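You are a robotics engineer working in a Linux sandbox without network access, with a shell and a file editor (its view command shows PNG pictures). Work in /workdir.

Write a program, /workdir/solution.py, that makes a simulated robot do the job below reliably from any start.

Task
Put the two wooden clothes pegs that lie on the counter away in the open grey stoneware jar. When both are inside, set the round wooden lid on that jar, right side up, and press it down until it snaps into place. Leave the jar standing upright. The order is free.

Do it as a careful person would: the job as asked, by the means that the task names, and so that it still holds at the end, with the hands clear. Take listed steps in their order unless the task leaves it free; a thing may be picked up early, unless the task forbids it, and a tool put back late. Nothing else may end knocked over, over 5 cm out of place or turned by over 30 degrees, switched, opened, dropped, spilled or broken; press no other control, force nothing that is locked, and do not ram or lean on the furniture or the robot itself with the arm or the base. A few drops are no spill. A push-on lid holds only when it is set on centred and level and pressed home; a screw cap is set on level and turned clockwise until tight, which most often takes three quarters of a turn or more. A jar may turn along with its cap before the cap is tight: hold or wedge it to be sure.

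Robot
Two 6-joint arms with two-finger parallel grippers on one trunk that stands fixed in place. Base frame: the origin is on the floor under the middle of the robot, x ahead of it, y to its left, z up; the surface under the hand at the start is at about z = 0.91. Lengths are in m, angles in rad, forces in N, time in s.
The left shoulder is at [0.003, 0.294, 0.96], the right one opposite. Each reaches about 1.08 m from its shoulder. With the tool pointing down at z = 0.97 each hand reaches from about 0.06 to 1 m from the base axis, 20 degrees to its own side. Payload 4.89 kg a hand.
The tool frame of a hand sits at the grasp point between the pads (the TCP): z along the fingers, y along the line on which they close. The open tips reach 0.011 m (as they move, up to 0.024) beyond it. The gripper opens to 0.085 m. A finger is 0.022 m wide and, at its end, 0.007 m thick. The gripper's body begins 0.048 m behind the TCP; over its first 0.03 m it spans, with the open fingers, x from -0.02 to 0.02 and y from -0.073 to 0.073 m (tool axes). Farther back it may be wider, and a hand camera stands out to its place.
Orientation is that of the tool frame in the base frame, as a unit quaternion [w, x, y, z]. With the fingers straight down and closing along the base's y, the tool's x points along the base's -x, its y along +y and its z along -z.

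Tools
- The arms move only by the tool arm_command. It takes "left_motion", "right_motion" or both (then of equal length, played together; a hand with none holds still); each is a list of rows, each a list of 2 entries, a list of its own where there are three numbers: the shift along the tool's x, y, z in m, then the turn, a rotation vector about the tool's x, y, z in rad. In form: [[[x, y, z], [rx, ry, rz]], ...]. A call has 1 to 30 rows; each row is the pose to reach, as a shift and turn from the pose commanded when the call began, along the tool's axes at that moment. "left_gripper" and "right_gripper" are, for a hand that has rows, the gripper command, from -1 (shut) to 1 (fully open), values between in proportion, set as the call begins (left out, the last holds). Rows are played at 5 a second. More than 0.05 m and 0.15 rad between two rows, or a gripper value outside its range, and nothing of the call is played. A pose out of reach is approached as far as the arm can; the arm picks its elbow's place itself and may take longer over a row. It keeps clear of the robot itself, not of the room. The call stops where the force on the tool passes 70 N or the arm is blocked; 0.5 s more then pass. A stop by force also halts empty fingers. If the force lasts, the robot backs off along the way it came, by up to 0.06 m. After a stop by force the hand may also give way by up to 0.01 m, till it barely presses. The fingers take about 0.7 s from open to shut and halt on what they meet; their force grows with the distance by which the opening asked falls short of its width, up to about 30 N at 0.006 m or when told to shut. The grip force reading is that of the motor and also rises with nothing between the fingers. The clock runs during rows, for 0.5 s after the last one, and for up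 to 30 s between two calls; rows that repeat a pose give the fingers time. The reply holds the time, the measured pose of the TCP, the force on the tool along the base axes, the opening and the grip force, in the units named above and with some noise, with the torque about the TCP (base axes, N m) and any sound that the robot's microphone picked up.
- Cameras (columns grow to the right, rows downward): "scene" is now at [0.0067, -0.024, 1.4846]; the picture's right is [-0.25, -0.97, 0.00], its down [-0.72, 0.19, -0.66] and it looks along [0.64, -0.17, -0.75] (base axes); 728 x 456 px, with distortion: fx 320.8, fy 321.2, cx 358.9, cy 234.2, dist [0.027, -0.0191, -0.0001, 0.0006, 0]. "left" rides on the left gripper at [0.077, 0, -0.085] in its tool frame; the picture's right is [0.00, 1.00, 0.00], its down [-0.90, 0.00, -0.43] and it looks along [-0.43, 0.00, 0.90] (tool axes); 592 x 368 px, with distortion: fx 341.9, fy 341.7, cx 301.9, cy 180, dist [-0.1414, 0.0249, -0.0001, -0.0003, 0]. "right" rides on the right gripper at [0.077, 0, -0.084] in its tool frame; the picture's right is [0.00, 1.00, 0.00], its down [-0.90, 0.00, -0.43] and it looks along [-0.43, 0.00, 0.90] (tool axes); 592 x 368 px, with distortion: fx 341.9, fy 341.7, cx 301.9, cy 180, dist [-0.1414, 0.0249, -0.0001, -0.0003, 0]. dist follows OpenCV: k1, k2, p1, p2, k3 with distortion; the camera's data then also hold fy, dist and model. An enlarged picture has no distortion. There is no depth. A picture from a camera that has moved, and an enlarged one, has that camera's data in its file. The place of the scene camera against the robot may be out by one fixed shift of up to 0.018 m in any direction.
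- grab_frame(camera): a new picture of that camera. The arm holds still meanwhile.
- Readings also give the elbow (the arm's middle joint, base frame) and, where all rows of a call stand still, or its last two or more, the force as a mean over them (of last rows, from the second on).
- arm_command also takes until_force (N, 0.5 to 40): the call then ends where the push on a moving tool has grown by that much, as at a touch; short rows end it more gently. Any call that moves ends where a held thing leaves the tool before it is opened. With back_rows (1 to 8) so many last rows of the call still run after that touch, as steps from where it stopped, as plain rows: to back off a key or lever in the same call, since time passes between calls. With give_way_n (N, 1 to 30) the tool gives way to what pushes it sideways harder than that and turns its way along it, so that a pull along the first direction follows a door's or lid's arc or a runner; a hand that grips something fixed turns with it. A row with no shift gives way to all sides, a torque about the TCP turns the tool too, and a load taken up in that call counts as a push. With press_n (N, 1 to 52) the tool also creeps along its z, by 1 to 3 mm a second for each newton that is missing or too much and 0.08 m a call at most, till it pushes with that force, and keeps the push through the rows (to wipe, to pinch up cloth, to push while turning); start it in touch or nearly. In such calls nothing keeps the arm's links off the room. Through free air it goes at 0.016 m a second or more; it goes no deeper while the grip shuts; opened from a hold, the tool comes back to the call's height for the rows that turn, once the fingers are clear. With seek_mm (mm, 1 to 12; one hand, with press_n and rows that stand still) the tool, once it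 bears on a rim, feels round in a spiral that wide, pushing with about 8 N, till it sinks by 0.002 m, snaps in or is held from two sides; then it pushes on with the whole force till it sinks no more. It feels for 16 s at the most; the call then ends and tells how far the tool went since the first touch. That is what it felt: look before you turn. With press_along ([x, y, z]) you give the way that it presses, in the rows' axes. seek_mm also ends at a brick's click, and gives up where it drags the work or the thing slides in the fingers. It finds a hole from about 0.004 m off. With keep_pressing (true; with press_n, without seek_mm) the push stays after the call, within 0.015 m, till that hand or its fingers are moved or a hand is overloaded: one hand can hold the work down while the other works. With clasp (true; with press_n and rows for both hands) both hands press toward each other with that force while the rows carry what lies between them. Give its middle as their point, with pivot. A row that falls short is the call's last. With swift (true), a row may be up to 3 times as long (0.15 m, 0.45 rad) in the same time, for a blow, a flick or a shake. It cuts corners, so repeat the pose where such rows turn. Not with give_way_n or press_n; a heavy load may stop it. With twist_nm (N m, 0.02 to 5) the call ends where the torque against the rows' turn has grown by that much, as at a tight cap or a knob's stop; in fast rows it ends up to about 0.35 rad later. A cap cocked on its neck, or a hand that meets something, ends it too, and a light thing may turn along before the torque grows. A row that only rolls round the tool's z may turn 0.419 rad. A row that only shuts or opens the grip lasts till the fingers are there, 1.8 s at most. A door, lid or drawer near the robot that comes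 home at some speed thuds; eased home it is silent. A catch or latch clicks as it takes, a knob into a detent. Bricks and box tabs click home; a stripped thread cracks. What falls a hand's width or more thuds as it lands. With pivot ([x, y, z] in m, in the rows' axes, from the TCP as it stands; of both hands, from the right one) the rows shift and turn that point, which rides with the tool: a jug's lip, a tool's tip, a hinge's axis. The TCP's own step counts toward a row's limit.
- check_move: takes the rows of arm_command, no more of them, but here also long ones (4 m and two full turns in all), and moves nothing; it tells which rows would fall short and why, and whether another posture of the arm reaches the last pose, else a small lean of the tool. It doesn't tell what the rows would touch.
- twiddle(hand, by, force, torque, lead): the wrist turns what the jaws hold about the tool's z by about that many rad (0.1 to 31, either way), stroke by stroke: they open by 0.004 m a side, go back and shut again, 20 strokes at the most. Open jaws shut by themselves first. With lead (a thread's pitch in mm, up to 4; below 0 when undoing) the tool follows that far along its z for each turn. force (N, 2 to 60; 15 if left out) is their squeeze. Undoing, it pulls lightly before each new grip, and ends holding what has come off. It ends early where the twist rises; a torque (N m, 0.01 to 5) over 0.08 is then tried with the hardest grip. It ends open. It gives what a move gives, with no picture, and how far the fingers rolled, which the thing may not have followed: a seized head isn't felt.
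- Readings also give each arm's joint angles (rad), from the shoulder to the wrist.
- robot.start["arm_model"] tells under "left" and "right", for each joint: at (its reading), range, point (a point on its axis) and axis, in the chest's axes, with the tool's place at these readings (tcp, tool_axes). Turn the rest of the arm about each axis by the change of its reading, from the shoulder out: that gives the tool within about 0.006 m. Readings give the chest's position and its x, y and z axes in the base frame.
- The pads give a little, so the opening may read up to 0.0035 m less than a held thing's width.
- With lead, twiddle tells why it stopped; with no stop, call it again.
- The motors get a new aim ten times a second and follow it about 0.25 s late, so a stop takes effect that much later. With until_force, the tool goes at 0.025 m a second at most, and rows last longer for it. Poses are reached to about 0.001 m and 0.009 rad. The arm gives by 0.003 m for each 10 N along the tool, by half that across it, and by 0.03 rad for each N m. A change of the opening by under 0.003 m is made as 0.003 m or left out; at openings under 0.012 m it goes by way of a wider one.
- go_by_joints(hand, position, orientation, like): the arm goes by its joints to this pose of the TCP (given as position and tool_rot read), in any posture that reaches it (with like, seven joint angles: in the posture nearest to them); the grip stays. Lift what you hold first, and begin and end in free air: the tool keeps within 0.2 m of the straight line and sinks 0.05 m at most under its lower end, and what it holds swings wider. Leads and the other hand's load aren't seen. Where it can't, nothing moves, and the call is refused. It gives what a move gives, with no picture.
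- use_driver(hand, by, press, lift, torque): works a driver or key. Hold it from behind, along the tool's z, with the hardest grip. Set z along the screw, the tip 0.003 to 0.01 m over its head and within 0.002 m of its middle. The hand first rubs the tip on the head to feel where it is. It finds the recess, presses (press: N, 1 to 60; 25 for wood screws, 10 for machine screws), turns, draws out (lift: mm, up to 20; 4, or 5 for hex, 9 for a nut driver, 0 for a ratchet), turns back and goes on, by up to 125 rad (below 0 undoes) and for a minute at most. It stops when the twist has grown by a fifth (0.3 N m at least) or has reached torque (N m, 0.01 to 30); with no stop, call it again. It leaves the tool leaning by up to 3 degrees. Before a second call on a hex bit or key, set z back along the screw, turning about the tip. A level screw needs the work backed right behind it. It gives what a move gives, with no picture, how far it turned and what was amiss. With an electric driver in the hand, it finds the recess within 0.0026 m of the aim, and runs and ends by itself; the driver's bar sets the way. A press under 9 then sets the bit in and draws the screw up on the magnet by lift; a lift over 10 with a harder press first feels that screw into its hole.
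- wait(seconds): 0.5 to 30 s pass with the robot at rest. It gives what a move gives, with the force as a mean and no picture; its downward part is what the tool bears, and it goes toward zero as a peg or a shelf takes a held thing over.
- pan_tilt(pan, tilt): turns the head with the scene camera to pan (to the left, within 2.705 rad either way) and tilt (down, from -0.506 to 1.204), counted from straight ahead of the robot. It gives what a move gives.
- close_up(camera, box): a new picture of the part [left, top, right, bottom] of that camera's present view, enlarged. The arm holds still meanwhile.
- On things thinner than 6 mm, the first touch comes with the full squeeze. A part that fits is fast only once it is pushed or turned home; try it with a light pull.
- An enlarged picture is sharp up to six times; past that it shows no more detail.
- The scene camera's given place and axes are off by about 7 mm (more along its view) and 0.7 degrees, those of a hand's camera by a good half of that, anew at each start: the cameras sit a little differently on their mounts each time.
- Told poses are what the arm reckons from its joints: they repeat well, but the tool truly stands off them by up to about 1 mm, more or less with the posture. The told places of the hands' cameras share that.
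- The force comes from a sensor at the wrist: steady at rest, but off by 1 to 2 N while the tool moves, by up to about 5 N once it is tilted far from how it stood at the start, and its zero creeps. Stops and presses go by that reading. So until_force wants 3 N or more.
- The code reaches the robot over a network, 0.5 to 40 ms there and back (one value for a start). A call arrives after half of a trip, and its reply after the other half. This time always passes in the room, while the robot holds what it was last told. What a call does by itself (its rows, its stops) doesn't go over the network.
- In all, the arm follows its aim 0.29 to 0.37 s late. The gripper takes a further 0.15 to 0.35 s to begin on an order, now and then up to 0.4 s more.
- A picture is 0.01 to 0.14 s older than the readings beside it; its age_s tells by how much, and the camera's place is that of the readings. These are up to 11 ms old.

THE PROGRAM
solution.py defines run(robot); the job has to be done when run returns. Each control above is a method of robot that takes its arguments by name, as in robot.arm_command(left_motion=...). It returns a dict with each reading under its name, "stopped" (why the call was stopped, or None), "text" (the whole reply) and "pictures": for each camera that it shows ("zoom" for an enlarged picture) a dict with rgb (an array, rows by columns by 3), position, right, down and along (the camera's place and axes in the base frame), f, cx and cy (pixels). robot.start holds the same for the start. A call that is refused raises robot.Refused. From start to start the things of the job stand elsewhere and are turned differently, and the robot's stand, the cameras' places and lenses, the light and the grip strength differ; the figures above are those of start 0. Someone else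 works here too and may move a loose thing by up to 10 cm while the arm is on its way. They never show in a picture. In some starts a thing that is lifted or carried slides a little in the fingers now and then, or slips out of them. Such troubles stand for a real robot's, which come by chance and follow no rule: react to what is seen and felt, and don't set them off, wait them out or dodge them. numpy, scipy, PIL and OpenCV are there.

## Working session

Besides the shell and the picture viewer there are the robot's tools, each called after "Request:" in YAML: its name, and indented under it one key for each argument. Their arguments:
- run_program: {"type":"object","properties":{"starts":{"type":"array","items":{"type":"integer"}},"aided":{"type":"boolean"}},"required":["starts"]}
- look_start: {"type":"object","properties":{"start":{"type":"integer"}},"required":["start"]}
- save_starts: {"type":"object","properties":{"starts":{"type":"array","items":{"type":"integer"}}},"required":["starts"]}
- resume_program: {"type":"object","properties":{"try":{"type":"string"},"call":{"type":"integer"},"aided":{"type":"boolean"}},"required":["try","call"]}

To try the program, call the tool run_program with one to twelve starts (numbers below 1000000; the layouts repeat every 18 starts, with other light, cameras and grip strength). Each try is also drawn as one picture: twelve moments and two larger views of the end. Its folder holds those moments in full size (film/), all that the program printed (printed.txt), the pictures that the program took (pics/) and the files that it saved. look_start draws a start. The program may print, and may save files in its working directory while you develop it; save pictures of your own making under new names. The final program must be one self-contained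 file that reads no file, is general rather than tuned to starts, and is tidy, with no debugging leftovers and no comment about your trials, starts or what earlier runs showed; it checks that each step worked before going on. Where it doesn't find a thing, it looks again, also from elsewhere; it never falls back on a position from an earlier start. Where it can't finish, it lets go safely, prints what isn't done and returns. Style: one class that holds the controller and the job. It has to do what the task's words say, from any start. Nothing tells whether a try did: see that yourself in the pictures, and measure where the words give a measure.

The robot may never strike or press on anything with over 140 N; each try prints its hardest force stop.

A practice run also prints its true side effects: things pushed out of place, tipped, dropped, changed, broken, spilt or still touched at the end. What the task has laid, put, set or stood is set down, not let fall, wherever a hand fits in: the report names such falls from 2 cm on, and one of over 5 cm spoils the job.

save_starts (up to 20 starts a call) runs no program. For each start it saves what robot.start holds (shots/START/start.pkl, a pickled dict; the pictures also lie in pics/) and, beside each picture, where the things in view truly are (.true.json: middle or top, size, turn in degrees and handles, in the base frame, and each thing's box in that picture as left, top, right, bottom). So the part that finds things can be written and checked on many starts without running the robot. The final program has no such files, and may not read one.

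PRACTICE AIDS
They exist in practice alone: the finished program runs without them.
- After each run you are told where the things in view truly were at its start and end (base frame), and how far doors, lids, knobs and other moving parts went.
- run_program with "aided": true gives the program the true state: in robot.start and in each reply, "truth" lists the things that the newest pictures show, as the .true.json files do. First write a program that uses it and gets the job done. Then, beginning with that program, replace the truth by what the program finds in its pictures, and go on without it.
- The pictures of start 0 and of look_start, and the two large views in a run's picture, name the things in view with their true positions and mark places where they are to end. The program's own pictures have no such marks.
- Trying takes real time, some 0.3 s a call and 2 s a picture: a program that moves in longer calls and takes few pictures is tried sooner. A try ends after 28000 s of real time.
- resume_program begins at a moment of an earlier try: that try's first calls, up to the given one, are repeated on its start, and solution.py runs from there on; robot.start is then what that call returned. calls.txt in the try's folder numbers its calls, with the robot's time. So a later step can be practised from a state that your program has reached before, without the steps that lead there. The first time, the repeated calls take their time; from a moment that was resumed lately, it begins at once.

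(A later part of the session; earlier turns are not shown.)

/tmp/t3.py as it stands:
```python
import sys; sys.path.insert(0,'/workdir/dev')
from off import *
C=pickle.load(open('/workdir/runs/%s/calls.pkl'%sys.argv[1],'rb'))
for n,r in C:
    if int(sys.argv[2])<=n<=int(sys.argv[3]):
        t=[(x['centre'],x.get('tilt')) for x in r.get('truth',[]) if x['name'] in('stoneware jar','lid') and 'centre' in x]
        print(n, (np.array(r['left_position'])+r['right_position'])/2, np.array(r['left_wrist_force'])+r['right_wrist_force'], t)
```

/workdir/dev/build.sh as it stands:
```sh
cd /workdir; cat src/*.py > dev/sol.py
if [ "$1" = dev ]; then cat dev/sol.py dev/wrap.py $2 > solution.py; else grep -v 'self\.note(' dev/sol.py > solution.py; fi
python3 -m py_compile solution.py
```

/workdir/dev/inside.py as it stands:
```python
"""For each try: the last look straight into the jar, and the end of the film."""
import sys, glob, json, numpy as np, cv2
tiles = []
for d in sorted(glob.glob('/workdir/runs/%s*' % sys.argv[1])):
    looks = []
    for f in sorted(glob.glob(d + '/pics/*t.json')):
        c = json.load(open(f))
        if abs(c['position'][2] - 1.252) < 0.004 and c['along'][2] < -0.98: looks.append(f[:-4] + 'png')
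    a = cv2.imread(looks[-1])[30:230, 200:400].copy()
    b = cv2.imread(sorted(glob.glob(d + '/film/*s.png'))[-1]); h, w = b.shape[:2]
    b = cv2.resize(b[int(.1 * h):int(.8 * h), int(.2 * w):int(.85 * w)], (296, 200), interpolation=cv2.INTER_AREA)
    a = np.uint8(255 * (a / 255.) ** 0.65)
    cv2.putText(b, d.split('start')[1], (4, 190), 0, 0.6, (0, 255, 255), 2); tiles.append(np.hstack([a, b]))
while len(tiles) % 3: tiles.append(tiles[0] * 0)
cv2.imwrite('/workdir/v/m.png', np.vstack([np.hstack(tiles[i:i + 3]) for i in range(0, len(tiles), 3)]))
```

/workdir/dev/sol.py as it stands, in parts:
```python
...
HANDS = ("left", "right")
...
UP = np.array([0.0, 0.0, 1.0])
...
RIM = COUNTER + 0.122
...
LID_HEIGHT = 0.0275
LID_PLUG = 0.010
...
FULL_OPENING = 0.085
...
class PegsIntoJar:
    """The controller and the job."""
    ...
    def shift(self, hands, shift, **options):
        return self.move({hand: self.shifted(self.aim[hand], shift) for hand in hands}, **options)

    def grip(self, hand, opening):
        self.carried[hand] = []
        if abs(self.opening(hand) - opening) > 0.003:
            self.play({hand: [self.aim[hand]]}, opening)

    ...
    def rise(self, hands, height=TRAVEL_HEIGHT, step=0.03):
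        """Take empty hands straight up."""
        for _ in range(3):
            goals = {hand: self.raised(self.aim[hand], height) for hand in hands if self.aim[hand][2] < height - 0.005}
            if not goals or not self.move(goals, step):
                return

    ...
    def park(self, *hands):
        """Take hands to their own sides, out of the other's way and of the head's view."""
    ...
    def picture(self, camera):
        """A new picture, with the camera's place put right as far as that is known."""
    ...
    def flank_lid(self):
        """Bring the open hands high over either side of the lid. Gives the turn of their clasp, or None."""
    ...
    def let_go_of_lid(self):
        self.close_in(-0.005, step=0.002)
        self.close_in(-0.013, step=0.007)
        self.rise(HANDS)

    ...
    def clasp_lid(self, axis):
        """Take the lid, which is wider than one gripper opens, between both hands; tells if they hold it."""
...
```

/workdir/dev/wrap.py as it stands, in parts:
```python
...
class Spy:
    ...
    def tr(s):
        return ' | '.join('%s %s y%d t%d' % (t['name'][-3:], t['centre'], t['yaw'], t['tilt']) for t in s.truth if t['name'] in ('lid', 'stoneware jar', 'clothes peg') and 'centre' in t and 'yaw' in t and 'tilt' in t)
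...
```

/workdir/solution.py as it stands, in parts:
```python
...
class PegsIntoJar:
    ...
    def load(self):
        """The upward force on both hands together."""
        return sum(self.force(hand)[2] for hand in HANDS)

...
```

View /workdir/v/m.png

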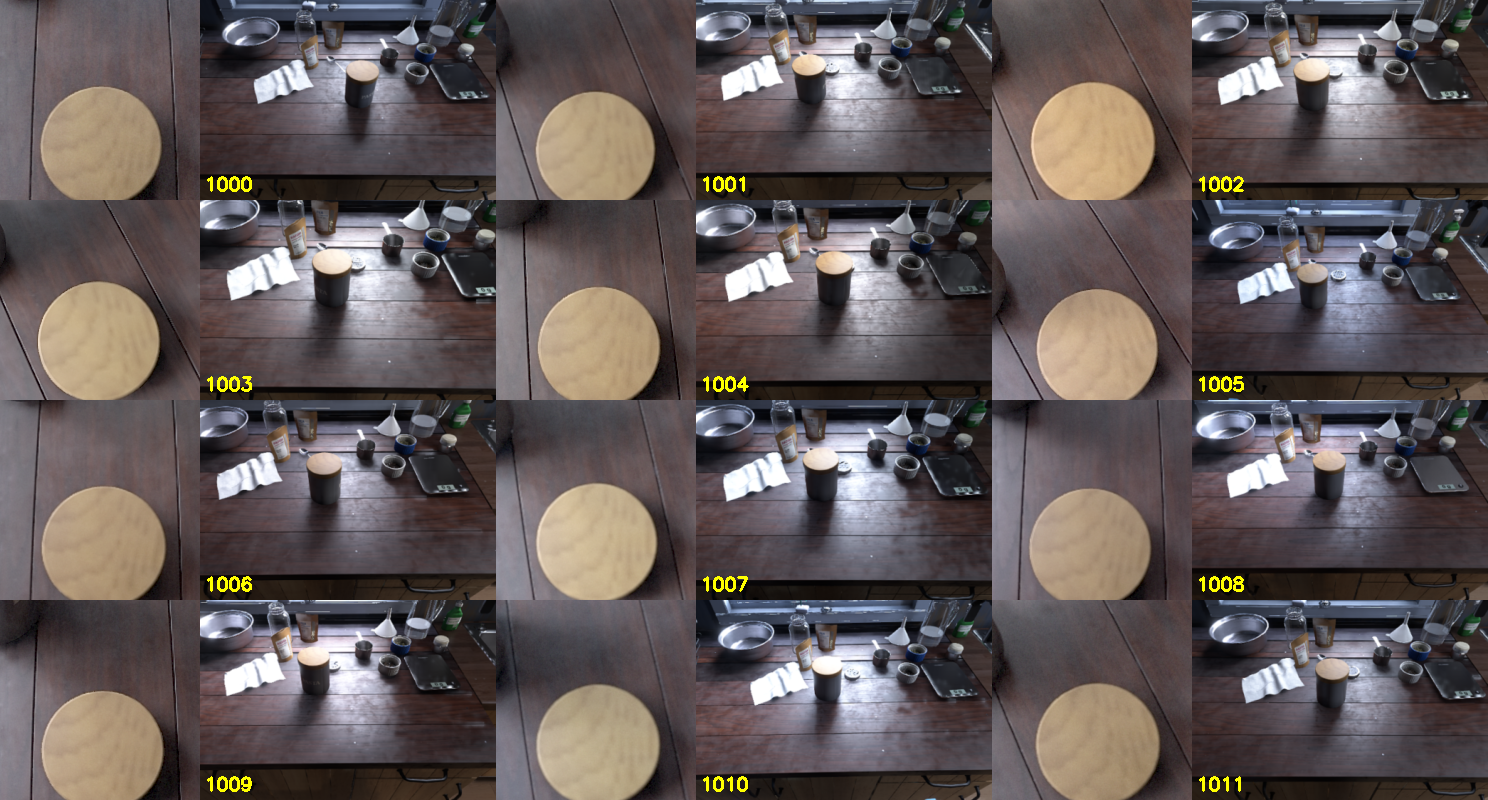

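Request:
run_program:
  starts: [1009]
  aided: true

```text
start 1009: the program ran to its end; ended at 259 s after 200 calls; force stops 0; side effects: none; picture: runs/024_start1009/film.png
truly, at the start (base frame, m): clothes peg middle [0.501, 0.055, 0.915], turned 9.0 degrees; clothes peg middle [0.45, -0.24, 0.915], turned 31.0 degrees; stoneware jar middle [0.63, 0.074, 0.971], turned -102.0 degrees; clothes peg leg middle [0.45, -0.231, 0.915], turned to -0.0 degrees (shut 0.0, open 16.0); clothes peg leg middle [0.504, 0.063, 0.915], turned to -0.0 degrees (shut 0.0, open 16.0); radish seed dish middle [0.73, -0.24, 0.933], turned -90.0 degrees; mesh lid middle [0.75, 0.0, 0.919], turned -90.0 degrees
truly, at the end (base frame, m): stoneware jar middle [0.631, 0.069, 0.971], turned -104.0 degrees; lid middle [0.631, 0.069, 1.036], turned -89.0 degrees; kitchen scale tare button middle [0.618, -0.471, 0.929], slid to -0.0 (shut 0.0, open 0.002)
truly, parts that move: clothes peg leg turns from 0 (shut) to 16 (open) degrees: -0 at the start, -0 to -0 on the way, -0 at the end; clothes peg leg turns from 0 (shut) to 16 (open) degrees: -0 at the start, -0 to -0 on the way, -0 at the end; clothes peg leg turns from 0 (shut) to 16 (open) degrees: -0 at the start, -0 to -0 on the way, -0 at the end; kitchen scale tare button slides from 0 (shut) to 2 (open) mm: -0 at the start, -0 to -0 on the way, -0 at the end; seed cupboard drawer slides from 0 (shut) to 475 (open) mm: 0 at the start, 0 to 0 on the way, 0 at the end; clothes peg leg turns from 0 (shut) to 16 (open) degrees: -0 at the start, -0 to -0 on the way, -0 at the end; clothes peg leg turns from 0 (shut) to 16 (open) degrees: -0 at the start, -0 to -0 on the way, -0 at the end; clothes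 peg leg turns from 0 (shut) to 16 (open) degrees: -0 at the start, -0 to -0 on the way, -0 at the end
Done: both pegs are in the jar and its lid has snapped into place.
```

```bash
cd /workdir && sh dev/build.sh; python3 - <<'E'
import json,glob
for f in sorted(glob.glob('/workdir/runs/023_start1009/pics/1[3-9]*t.json'))+sorted(glob.glob('/workdir/runs/023_start1009/pics/2*t.json')):
    c=json.load(open(f)); print(f[-14:], c['position'], c['along'], c['f'])
E
grep -n "look_down(hand" solution.py; tail -14 runs/024_start1009/log.txt | sed 's/peg \[[^|]*| //g; s/  */ /g' | cut -c1-190; python3 /tmp/t3.py 024_start1009 172 200; paste <(tail -30 runs/023_start1009/calls.txt) <(tail -30 runs/024_start1009/calls.txt)
```

```text
131_right.json [0.6331, 0.0719, 1.253] [0.0697, -0.1239, -0.9899] 341.9
/138_left.json [0.6306, 0.0725, 1.2523] [0.1255, 0.071, -0.9896] 341.9
/142_left.json [0.6353, 0.0724, 1.2517] [-0.0737, 0.1221, -0.9897] 341.9
/148_left.json [0.6313, 0.076, 1.2517] [0.0025, -0.1449, -0.9894] 341.9
/152_left.json [0.5116, 0.2409, 1.2019] [0.0025, -0.1449, -0.9894] 341.9
/162_left.json [0.5118, 0.3078, 1.2494] [0.0003, -0.1686, -0.9857] 341.9
/165_left.json [0.5107, 0.3038, 1.0843] [0.0004, -0.1684, -0.9857] 341.9
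/182_left.json [0.5327, 0.1083, 1.1833] [-0.0032, -0.1613, -0.9869] 341.9
183_right.json [0.5332, 0.0362, 1.1826] [-0.0008, 0.163, -0.9867] 341.9
/217_left.json [0.6317, 0.0658, 1.2704] [-0.0025, 0.1416, -0.9899] 341.9
566:            while len(terms) < 3 and (picture := self.look_down(hand, around, RIM + 0.22, headings)):
606:            picture = self.look_down(hand, around, RIM + 0.22)
664:            picture = self.look_down(hand, guess + share * (self.jar - guess), RIM + 0.17)
852:            picture = self.look_down(hand, guess, max(RIM + 0.17, guess[2] + 0.22))
[157 203s] see_jar -> (array([0.6339, 0.0732, 1.032 ]), 0.05484342920026179)
[158 203s] see_jar -> (array([0.6347, 0.0725, 1.032 ]), 0.055795518513596404)
[173 221s] # dipped 0.0149 12.5500
[177 228s] # levelled 0 1.2000 11.5500
[180 232s] # sank 0.0018 0.0241 11.7000
[180 232s] set_lid_on -> True jar [0.6317 0.0665 1.032 ] lid [0.6317 0.0665 1.0495] TRUE jar [0.632, 0.068, 0.972] y-104 t1 | lid [0.632, 0.067, 1.038] y-90 t1
[189 241s] see_lid -> [0.6324 0.0679 1.052 ]
[189 241s] find_lid -> None jar [0.6317 0.0665 1.032 ] lid [0.6324 0.0679 1.052 ] TRUE jar [0.631, 0.069, 0.971] y-104 t0 | lid [0.631, 0.069, 1.037] y-89 t0
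[195 251s] ! stopped in row 4 (right hand): the force on the tool changed by as much as 0.0851 0.0304
[195 251s] # touch 0.0025
[196 253s] ! snap 0.0851 0.0300
[196 253s] # pressed 0.0010 True
[198 256s] press_lid -> True jar [0.6317 0.0665 1.032 ] lid [0.6324 0.0679 1.052 ] TRUE jar [0.631, 0.069, 0.971] y-104 t0 | lid [0.631, 0.069, 1.036] y-89 t0
[200 259s] cpu 10.7681
172 [0.6315 0.0755 1.0522] [-1.8  0.6  5.6] [([0.63, 0.074, 0.971], 0), ([0.631, 0.077, 1.045], 8)]
173 [0.6316 0.0756 1.0524] [0.1 1.3 0.7] [([0.63, 0.074, 0.971], 0), ([0.631, 0.077, 1.045], 8)]
174 [0.6313 0.064  1.0533] [ 0.2  5.9 -0.5] [([0.632, 0.07, 0.973], 2), ([0.631, 0.065, 1.046], 9)]
175 [0.6318 0.0655 1.0514] [-0.3  5.2  0.4] [([0.632, 0.07, 0.973], 2), ([0.632, 0.066, 1.044], 6)]
176 [0.6315 0.066  1.0491] [ 0.5  4.6 -0.1] [([0.631, 0.069, 0.972], 1), ([0.631, 0.067, 1.042], 3)]
177 [0.6319 0.0665 1.0471] [0.  4.7 1.4] [([0.632, 0.069, 0.972], 1), ([0.632, 0.067, 1.04], 1)]
178 [0.6318 0.0668 1.0461] [0.2 5.4 1.6] [([0.632, 0.068, 0.972], 1), ([0.632, 0.067, 1.039], 1)]
179 [0.6316 0.0666 1.0453] [0.1 6.6 3.8] [([0.632, 0.068, 0.972], 1), ([0.631, 0.067, 1.038], 1)]
180 [0.6317 0.0665 1.0453] [-0.2  6.   1.8] [([0.632, 0.068, 0.972], 1), ([0.632, 0.067, 1.038], 1)]
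181 [0.6313 0.0665 1.0452] [1.3 5.  0.7] [([0.631, 0.069, 0.972], 1), ([0.631, 0.068, 1.038], 1)]
182 [0.631  0.0659 1.045 ] [0.2 1.3 1.2] [([0.631, 0.069, 0.971], 0), ([0.631, 0.069, 1.037], 0)]
183 [0.6313 0.0659 1.1417] [ 0.6  1.1 -0.2] [([0.631, 0.069, 0.971], 0), ([0.631, 0.069, 1.037], 0)]
185 [ 0.5262 -0.0998  1.211 ] [2.2 0.6 1.2] [([0.631, 0.069, 0.971], 0), ([0.631, 0.069, 1.037], 0)]
187 [ 0.5263 -0.1077  1.2235] [0.9 1.1 0.4] [([0.631, 0.069, 0.971], 0), ([0.631, 0.069, 1.037], 0)]
188 [ 0.5263 -0.108   1.2234] [1.  0.5 0.3] [([0.631, 0.069, 0.971], 0), ([0.631, 0.069, 1.037], 0)]
191 [0.4213 0.     1.2799] [ 0.   0.5 -0.3] [([0.631, 0.069, 0.971], 0), ([0.631, 0.069, 1.037], 0)]
192 [ 0.421  -0.0001  1.2801] [ 0.3  0.4 -0.4] [([0.631, 0.069, 0.971], 0), ([0.631, 0.069, 1.037], 0)]
194 [0.526  0.1996 1.19  ] [0.8 0.5 0.6] [([0.631, 0.069, 0.971], 0), ([0.631, 0.069, 1.037], 0)]
195 [0.5262 0.1991 1.1776] [0.4 0.2 1.6] [([0.631, 0.069, 0.971], 0), ([0.631, 0.069, 1.037], 0)]
196 [0.5256 0.1992 1.1769] [-2.  -0.3 19.8] [([0.631, 0.069, 0.971], 0), ([0.631, 0.069, 1.036], 0)]
197 [0.5262 0.1993 1.2058] [ 0.7  0.6 -0.5] [([0.631, 0.069, 0.971], 0), ([0.631, 0.069, 1.036], 0)]
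198 [0.5258 0.1993 1.206 ] [0.1 0.3 0.2] [([0.631, 0.069, 0.971], 0), ([0.631, 0.069, 1.036], 0)]
200 [0.4204 0.0004 1.2755] [1.1 0.2 0.4] [([0.631, 0.069, 0.971], 0), ([0.631, 0.069, 1.036], 0)]
173 221.6 s arm_command	171 219.0 s arm_command
174 224.0 s arm_command	172 220.2 s arm_command
175 225.6 s arm_command	173 221.4 s arm_command
176 227.2 s arm_command	174 223.8 s arm_command
177 228.8 s arm_command	175 225.3 s arm_command
178 229.9 s arm_command	176 226.9 s arm_command
179 231.1 s arm_command	177 228.5 s arm_command
180 232.3 s arm_command	178 229.7 s arm_command
181 233.5 s arm_command	179 230.9 s arm_command
182 234.7 s arm_command	180 232.1 s arm_command
183 235.7 s arm_command	181 233.3 s arm_command
184 237.1 s arm_command	182 234.2 s arm_command
185 237.1 s check_move	183 235.6 s arm_command
186 240.1 s arm_command	184 235.7 s check_move
187 240.1 s check_move	185 238.6 s arm_command
188 241.5 s arm_command	186 238.7 s check_move
189 242.3 s arm_command	187 240.0 s arm_command
190 242.3 s grab_frame	188 240.8 s arm_command
191 242.3 s check_move	189 240.8 s grab_frame
192 244.9 s arm_command	190 240.9 s check_move
193 246.7 s arm_command	191 243.5 s arm_command
194 246.7 s check_move	192 245.1 s arm_command
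195 250.3 s arm_command	193 245.1 s check_move
196 252.2 s arm_command	194 248.7 s arm_command
197 255.1 s arm_command	195 250.6 s arm_command
198 256.1 s arm_command	196 253.4 s arm_command
199 256.8 s arm_command	197 254.6 s arm_command
200 258.4 s arm_command	198 256.2 s arm_command
201 258.4 s check_move	199 256.2 s check_move
202 261.6 s arm_command	200 259.4 s arm_command
```

```bash
cd /workdir && sed -i "s/c\['along'\]\[2\] < -0.98/c['along'][2] < -0.9882/" dev/inside.py && python3 dev/inside.py 023; cat > dev/tC.py <<'E'

def TEST(job):
    """After the press: what was heard, and does the jar come along with a light pull on the lid?"""
    s = job.robot.start
    print("heard:", s.get("heard"), s["right_position"], s["right_wrist_force"], job.robot.tr())
    ref = PegsIntoJar(type("R", (), {"start": pickle.load(open("/workdir/shots/1/start.pkl", "rb"))}))
    for k, v in ref.__dict__.items(): job.__dict__.setdefault(k, v)
    job.jar = np.array([0.6315, 0.067, RIM]); job.lid = job.jar + UP * (LID_HEIGHT - LID_PLUG + 0.001)
    job.rise(["right"]); job.grip("right", FULL_OPENING); job.park(*HANDS)
    job.picture("scene"); print("parked", job.robot.tr())
    job.snapped = False
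    print("clasp", job.clasp_lid(job.flank_lid()), job.load())
    job.picture("scene"); print(job.robot.tr())
    job.shift(HANDS, UP * 0.012, step=0.002, dwell=3); job.picture("scene")
    print("pulled", job.load(), job.robot.tr(), "further snap:", job.snapped)
    job.shift(HANDS, -UP * 0.012, step=0.002, dwell=3); job.let_go_of_lid()
E
sh dev/build.sh dev dev/tC.py
```

```text
(no output)
```

Request:
resume_program:
  try: "023_start1009"
  call: 197
  aided: true

```text
start 1009: the program ran to its end; ended at 290 s after 29 calls; force stops 0; side effects: none; picture: runs/025_start1009/film.png
truly, at the start (base frame, m): clothes peg middle [0.501, 0.055, 0.915], turned 9.0 degrees; clothes peg middle [0.45, -0.24, 0.915], turned 31.0 degrees; stoneware jar middle [0.63, 0.074, 0.971], turned -102.0 degrees; clothes peg leg middle [0.45, -0.231, 0.915], turned to -0.0 degrees (shut 0.0, open 16.0); clothes peg leg middle [0.504, 0.063, 0.915], turned to -0.0 degrees (shut 0.0, open 16.0); radish seed dish middle [0.73, -0.24, 0.933], turned -90.0 degrees; mesh lid middle [0.75, 0.0, 0.919], turned -90.0 degrees
truly, at the end (base frame, m): clothes peg middle [0.628, 0.045, 0.919], turned -25.0 degrees; clothes peg middle [0.64, 0.062, 0.919], turned -28.0 degrees; stoneware jar middle [0.632, 0.068, 0.971], turned -105.0 degrees; lid middle [0.632, 0.068, 1.037], turned -90.0 degrees; clothes peg leg middle [0.629, 0.037, 0.919], turned to -0.0 degrees (shut 0.0, open 16.0); clothes peg leg middle [0.648, 0.067, 0.919], turned to -0.0 degrees (shut 0.0, open 16.0); mesh lid middle [0.75, 0.0, 0.919], turned -90.0 degrees; radish seed pouch middle [0.82, 0.214, 0.973]; teaspoon middle [0.82, 0.1, 0.917], turned 38.0 degrees; rag middle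 [0.718, 0.332, 0.915], its own corners [[0.575, 0.409, 0.911], [0.674, 0.195, 0.911], [0.825, 0.239, 0.924], [0.636, 0.381, 0.914]], 61% lying open; measuring cup middle [0.88, -0.135, 0.936], turned 10.0 degrees; radish seed dish middle [0.73, -0.24, 0.933], turned -90.0 degrees; mason jar middle [0.95, 0.244, 0.996], turned -88.0 degrees; pea seed pouch middle [0.97, 0.116, 0.973]
truly, parts that move: clothes peg leg turns from 0 (shut) to 16 (open) degrees: -0 at the start, -0 to -0 on the way, -0 at the end; clothes peg leg turns from 0 (shut) to 16 (open) degrees: -0 at the start, -0 to -0 on the way, -0 at the end; clothes peg leg turns from 0 (shut) to 16 (open) degrees: -0 at the start, -0 to -0 on the way, -0 at the end; kitchen scale tare button slides from 0 (shut) to 2 (open) mm: -0 at the start, -0 to -0 on the way, -0 at the end; seed cupboard drawer slides from 0 (shut) to 475 (open) mm: 0 at the start, 0 to 0 on the way, 0 at the end; clothes peg leg turns from 0 (shut) to 16 (open) degrees: -0 at the start, -0 to -0 on the way, -0 at the end; clothes peg leg turns from 0 (shut) to 16 (open) degrees: -0 at the start, -0 to -0 on the way, -0 at the end; clothes peg leg turns from 0 (shut) to 16 (open) degrees: -0 at the start, -0 to -0 on the way, -0 at the end
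heard: None [0.6321, 0.0652, 1.0751] [-3.6, -1.6, 21.0] peg [0.628, 0.045, 0.919] y-24 t180 | peg [0.64, 0.062, 0.919] y-27 t0 | jar [0.632, 0.067, 0.971] y-104 t0 | lid [0.631, 0.067, 1.037] y-89 t0
parked peg [0.628, 0.045, 0.919] y-24 t180 | peg [0.64, 0.062, 0.919] y-27 t0 | jar [0.632, 0.067, 0.971] y-104 t0 | lid [0.631, 0.067, 1.037] y-89 t0
clasp True -1.4
peg [0.628, 0.045, 0.919] y-24 t180 | peg [0.64, 0.062, 0.919] y-27 t0 | jar [0.632, 0.067, 0.971] y-104 t0 | lid [0.632, 0.067, 1.037] y-89 t0
pulled -9.399999999999999 peg [0.628, 0.046, 0.929] y-24 t180 | peg [0.64, 0.063, 0.929] y-27 t0 | jar [0.632, 0.068, 0.981] y-104 t0 | lid [0.632, 0.068, 1.047] y-89 t0 further snap: False
```

View /workdir/v/m.png

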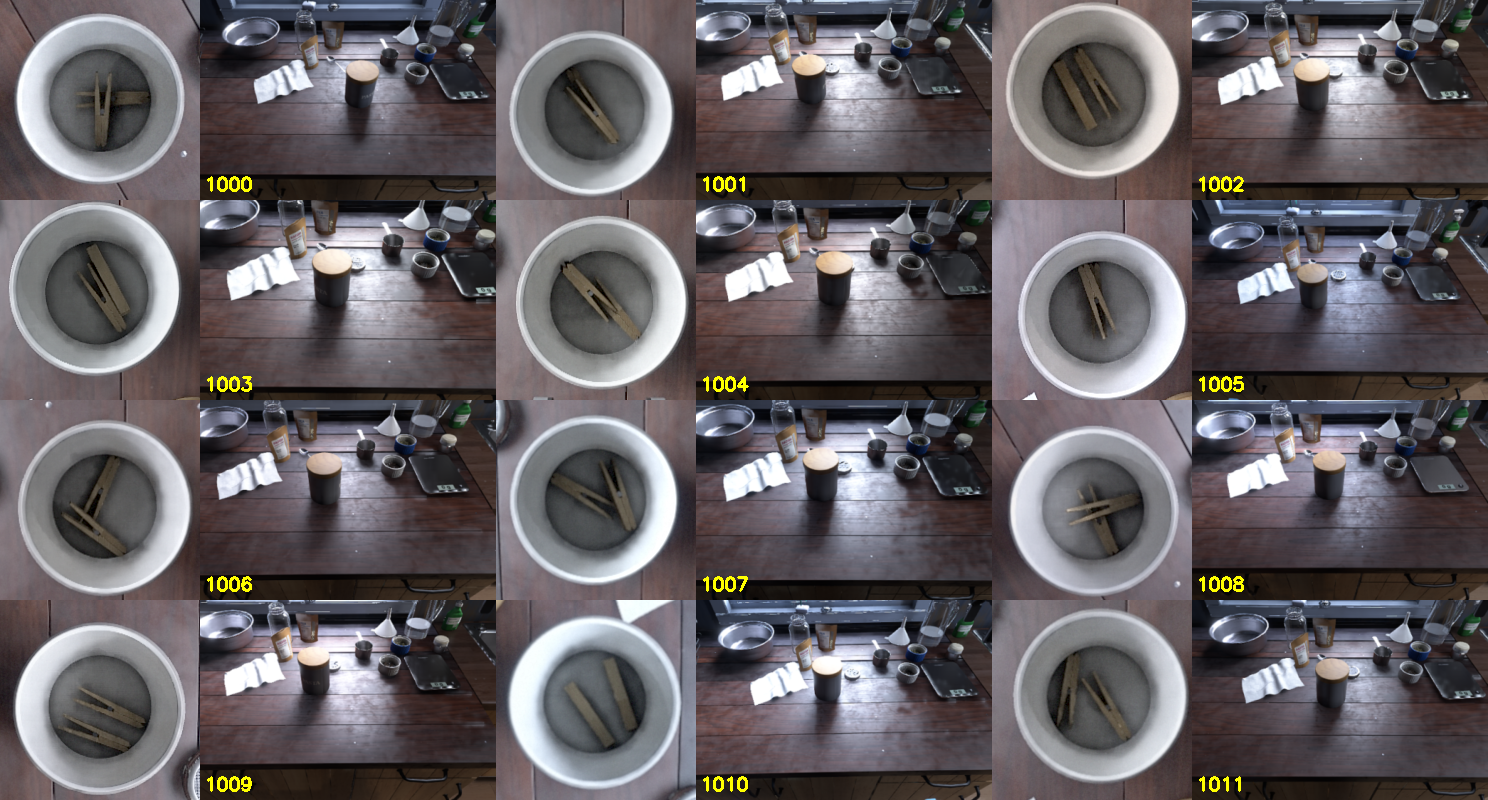

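```bash
cd /workdir; cat > dev/tD.py <<'E'

def TEST(job):
    print(job.robot.tr())
E
sh dev/build.sh dev dev/tD.py
```

```text
(no output)
```

Request:
resume_program:
  try: "023_start1005"
  call: 203
  aided: true

```text
start 1005: the program ran to its end; ended at 258 s after 0 calls; force stops 0; side effects: none; picture: runs/026_start1005/film.png
truly, at the start (base frame, m): clothes peg middle [0.317, -0.048, 0.915], turned -90.0 degrees; clothes peg middle [0.468, -0.431, 0.915], turned -3.0 degrees; stoneware jar middle [0.556, 0.063, 0.971], turned 90.0 degrees; lid middle [0.46, 0.2, 0.924], turned -90.0 degrees; rag middle [0.668, 0.282, 0.915], its own corners [[0.525, 0.359, 0.911], [0.624, 0.145, 0.911], [0.775, 0.189, 0.924], [0.586, 0.331, 0.914]], 61% lying open; clothes peg leg middle [0.325, -0.053, 0.915], turned to -0.0 degrees (shut 0.0, open 16.0); radish seed pouch middle [0.77, 0.164, 0.973]
truly, at the end (base frame, m): clothes peg middle [0.553, 0.045, 0.919], turned -85.0 degrees; stoneware jar middle [0.554, 0.058, 0.971], turned 90.0 degrees; lid middle [0.554, 0.058, 1.036], turned -89.0 degrees; kitchen scale tare button middle [0.568, -0.521, 0.929], slid to -0.0 (shut 0.0, open 0.002); radish seed dish middle [0.68, -0.29, 0.933], turned -90.0 degrees; kitchen scale middle [0.65, -0.46, 0.919], turned -86.0 degrees; rag middle [0.668, 0.282, 0.915], its own corners [[0.525, 0.359, 0.911], [0.624, 0.145, 0.911], [0.775, 0.189, 0.924], [0.586, 0.331, 0.914]], 61% lying open
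truly, parts that move: clothes peg leg turns from 0 (shut) to 16 (open) degrees: -0 at the start, -0 to 0.3 on the way, -0 at the end; kitchen scale tare button slides from 0 (shut) to 2 (open) mm: -0 at the start, -0 to -0 on the way, -0 at the end; clothes peg leg turns from 0 (shut) to 16 (open) degrees: -0 at the start, -0 to -0 on the way, -0 at the end; clothes peg leg turns from 0 (shut) to 16 (open) degrees: -0 at the start, -0 to -0 on the way, -0 at the end; seed cupboard drawer slides from 0 (shut) to 475 (open) mm: 0 at the start, 0 to 0 on the way, 0 at the end; clothes peg leg turns from 0 (shut) to 16 (open) degrees: -0 at the start, -0 to -0 on the way, -0 at the end; clothes peg leg turns from 0 (shut) to 16 (open) degrees: -0 at the start, -0 to -0 on the way, -0 at the end; dial turns from 0 (shut) to 355 (open) degrees: 0 at the start, 0 to 0 on the way, 0 at the end
peg [0.553, 0.045, 0.919] y-85 t0 | peg [0.553, 0.044, 0.929] y-69 t0 | jar [0.554, 0.058, 0.971] y90 t0 | lid [0.554, 0.058, 1.036] y-89 t0
```

Request:
resume_program:
  try: "023_start1001"
  call: 183
  aided: true

```text
start 1001: the program ran to its end; ended at 240 s after 0 calls; force stops 0; side effects: none; picture: runs/027_start1001/film.png
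truly, at the start (base frame, m): clothes peg middle [0.398, -0.094, 0.915], turned 148.0 degrees; clothes peg middle [0.407, -0.304, 0.915], turned -50.0 degrees; stoneware jar middle [0.56, 0.079, 0.971], turned 3.0 degrees; lid middle [0.46, 0.25, 0.924], turned -90.0 degrees; clothes peg leg middle [0.39, -0.098, 0.915], turned to -0.0 degrees (shut 0.0, open 16.0); clothes peg leg middle [0.416, -0.303, 0.915], turned to -0.0 degrees (shut 0.0, open 16.0)
truly, at the end (base frame, m): clothes peg middle [0.564, 0.082, 0.931], turned 127.0 degrees; stoneware jar middle [0.561, 0.076, 0.971], turned 1.0 degrees; lid middle [0.561, 0.076, 1.036], turned -92.0 degrees; kitchen scale tare button middle [0.568, -0.471, 0.929], slid to -0.0 (shut 0.0, open 0.002); kitchen scale middle [0.65, -0.41, 0.919], turned -86.0 degrees; rag middle [0.668, 0.332, 0.915], its own corners [[0.525, 0.409, 0.911], [0.624, 0.195, 0.911], [0.775, 0.239, 0.924], [0.586, 0.381, 0.914]], 61% lying open; radish seed dish middle [0.68, -0.24, 0.933], turned -90.0 degrees
truly, parts that move: clothes peg leg turns from 0 (shut) to 16 (open) degrees: -0 at the start, -0 to -0 on the way, -0 at the end; clothes peg leg turns from 0 (shut) to 16 (open) degrees: -0 at the start, -0 to -0 on the way, -0 at the end; kitchen scale tare button slides from 0 (shut) to 2 (open) mm: -0 at the start, -0 to -0 on the way, -0 at the end; clothes peg leg turns from 0 (shut) to 16 (open) degrees: -0 at the start, -0 to -0 on the way, -0 at the end; seed cupboard drawer slides from 0 (shut) to 475 (open) mm: 0 at the start, 0 to 0 on the way, 0 at the end; dial turns from 0 (shut) to 355 (open) degrees: 0 at the start, 0 to 0 on the way, 0 at the end; clothes peg leg turns from 0 (shut) to 16 (open)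 degrees: -0 at the start, -0 to -0 on the way, -0 at the end; clothes peg leg turns from 0 (shut) to 16 (open) degrees: -0 at the start, -0 to -0 on the way, -0 at the end
peg [0.564, 0.082, 0.931] y127 t27 | peg [0.563, 0.064, 0.919] y-61 t0 | jar [0.561, 0.076, 0.971] y1 t0 | lid [0.561, 0.076, 1.036] y-92 t0
```

```bash
cd /workdir && sh dev/build.sh dev
```

```text
(no output)
```

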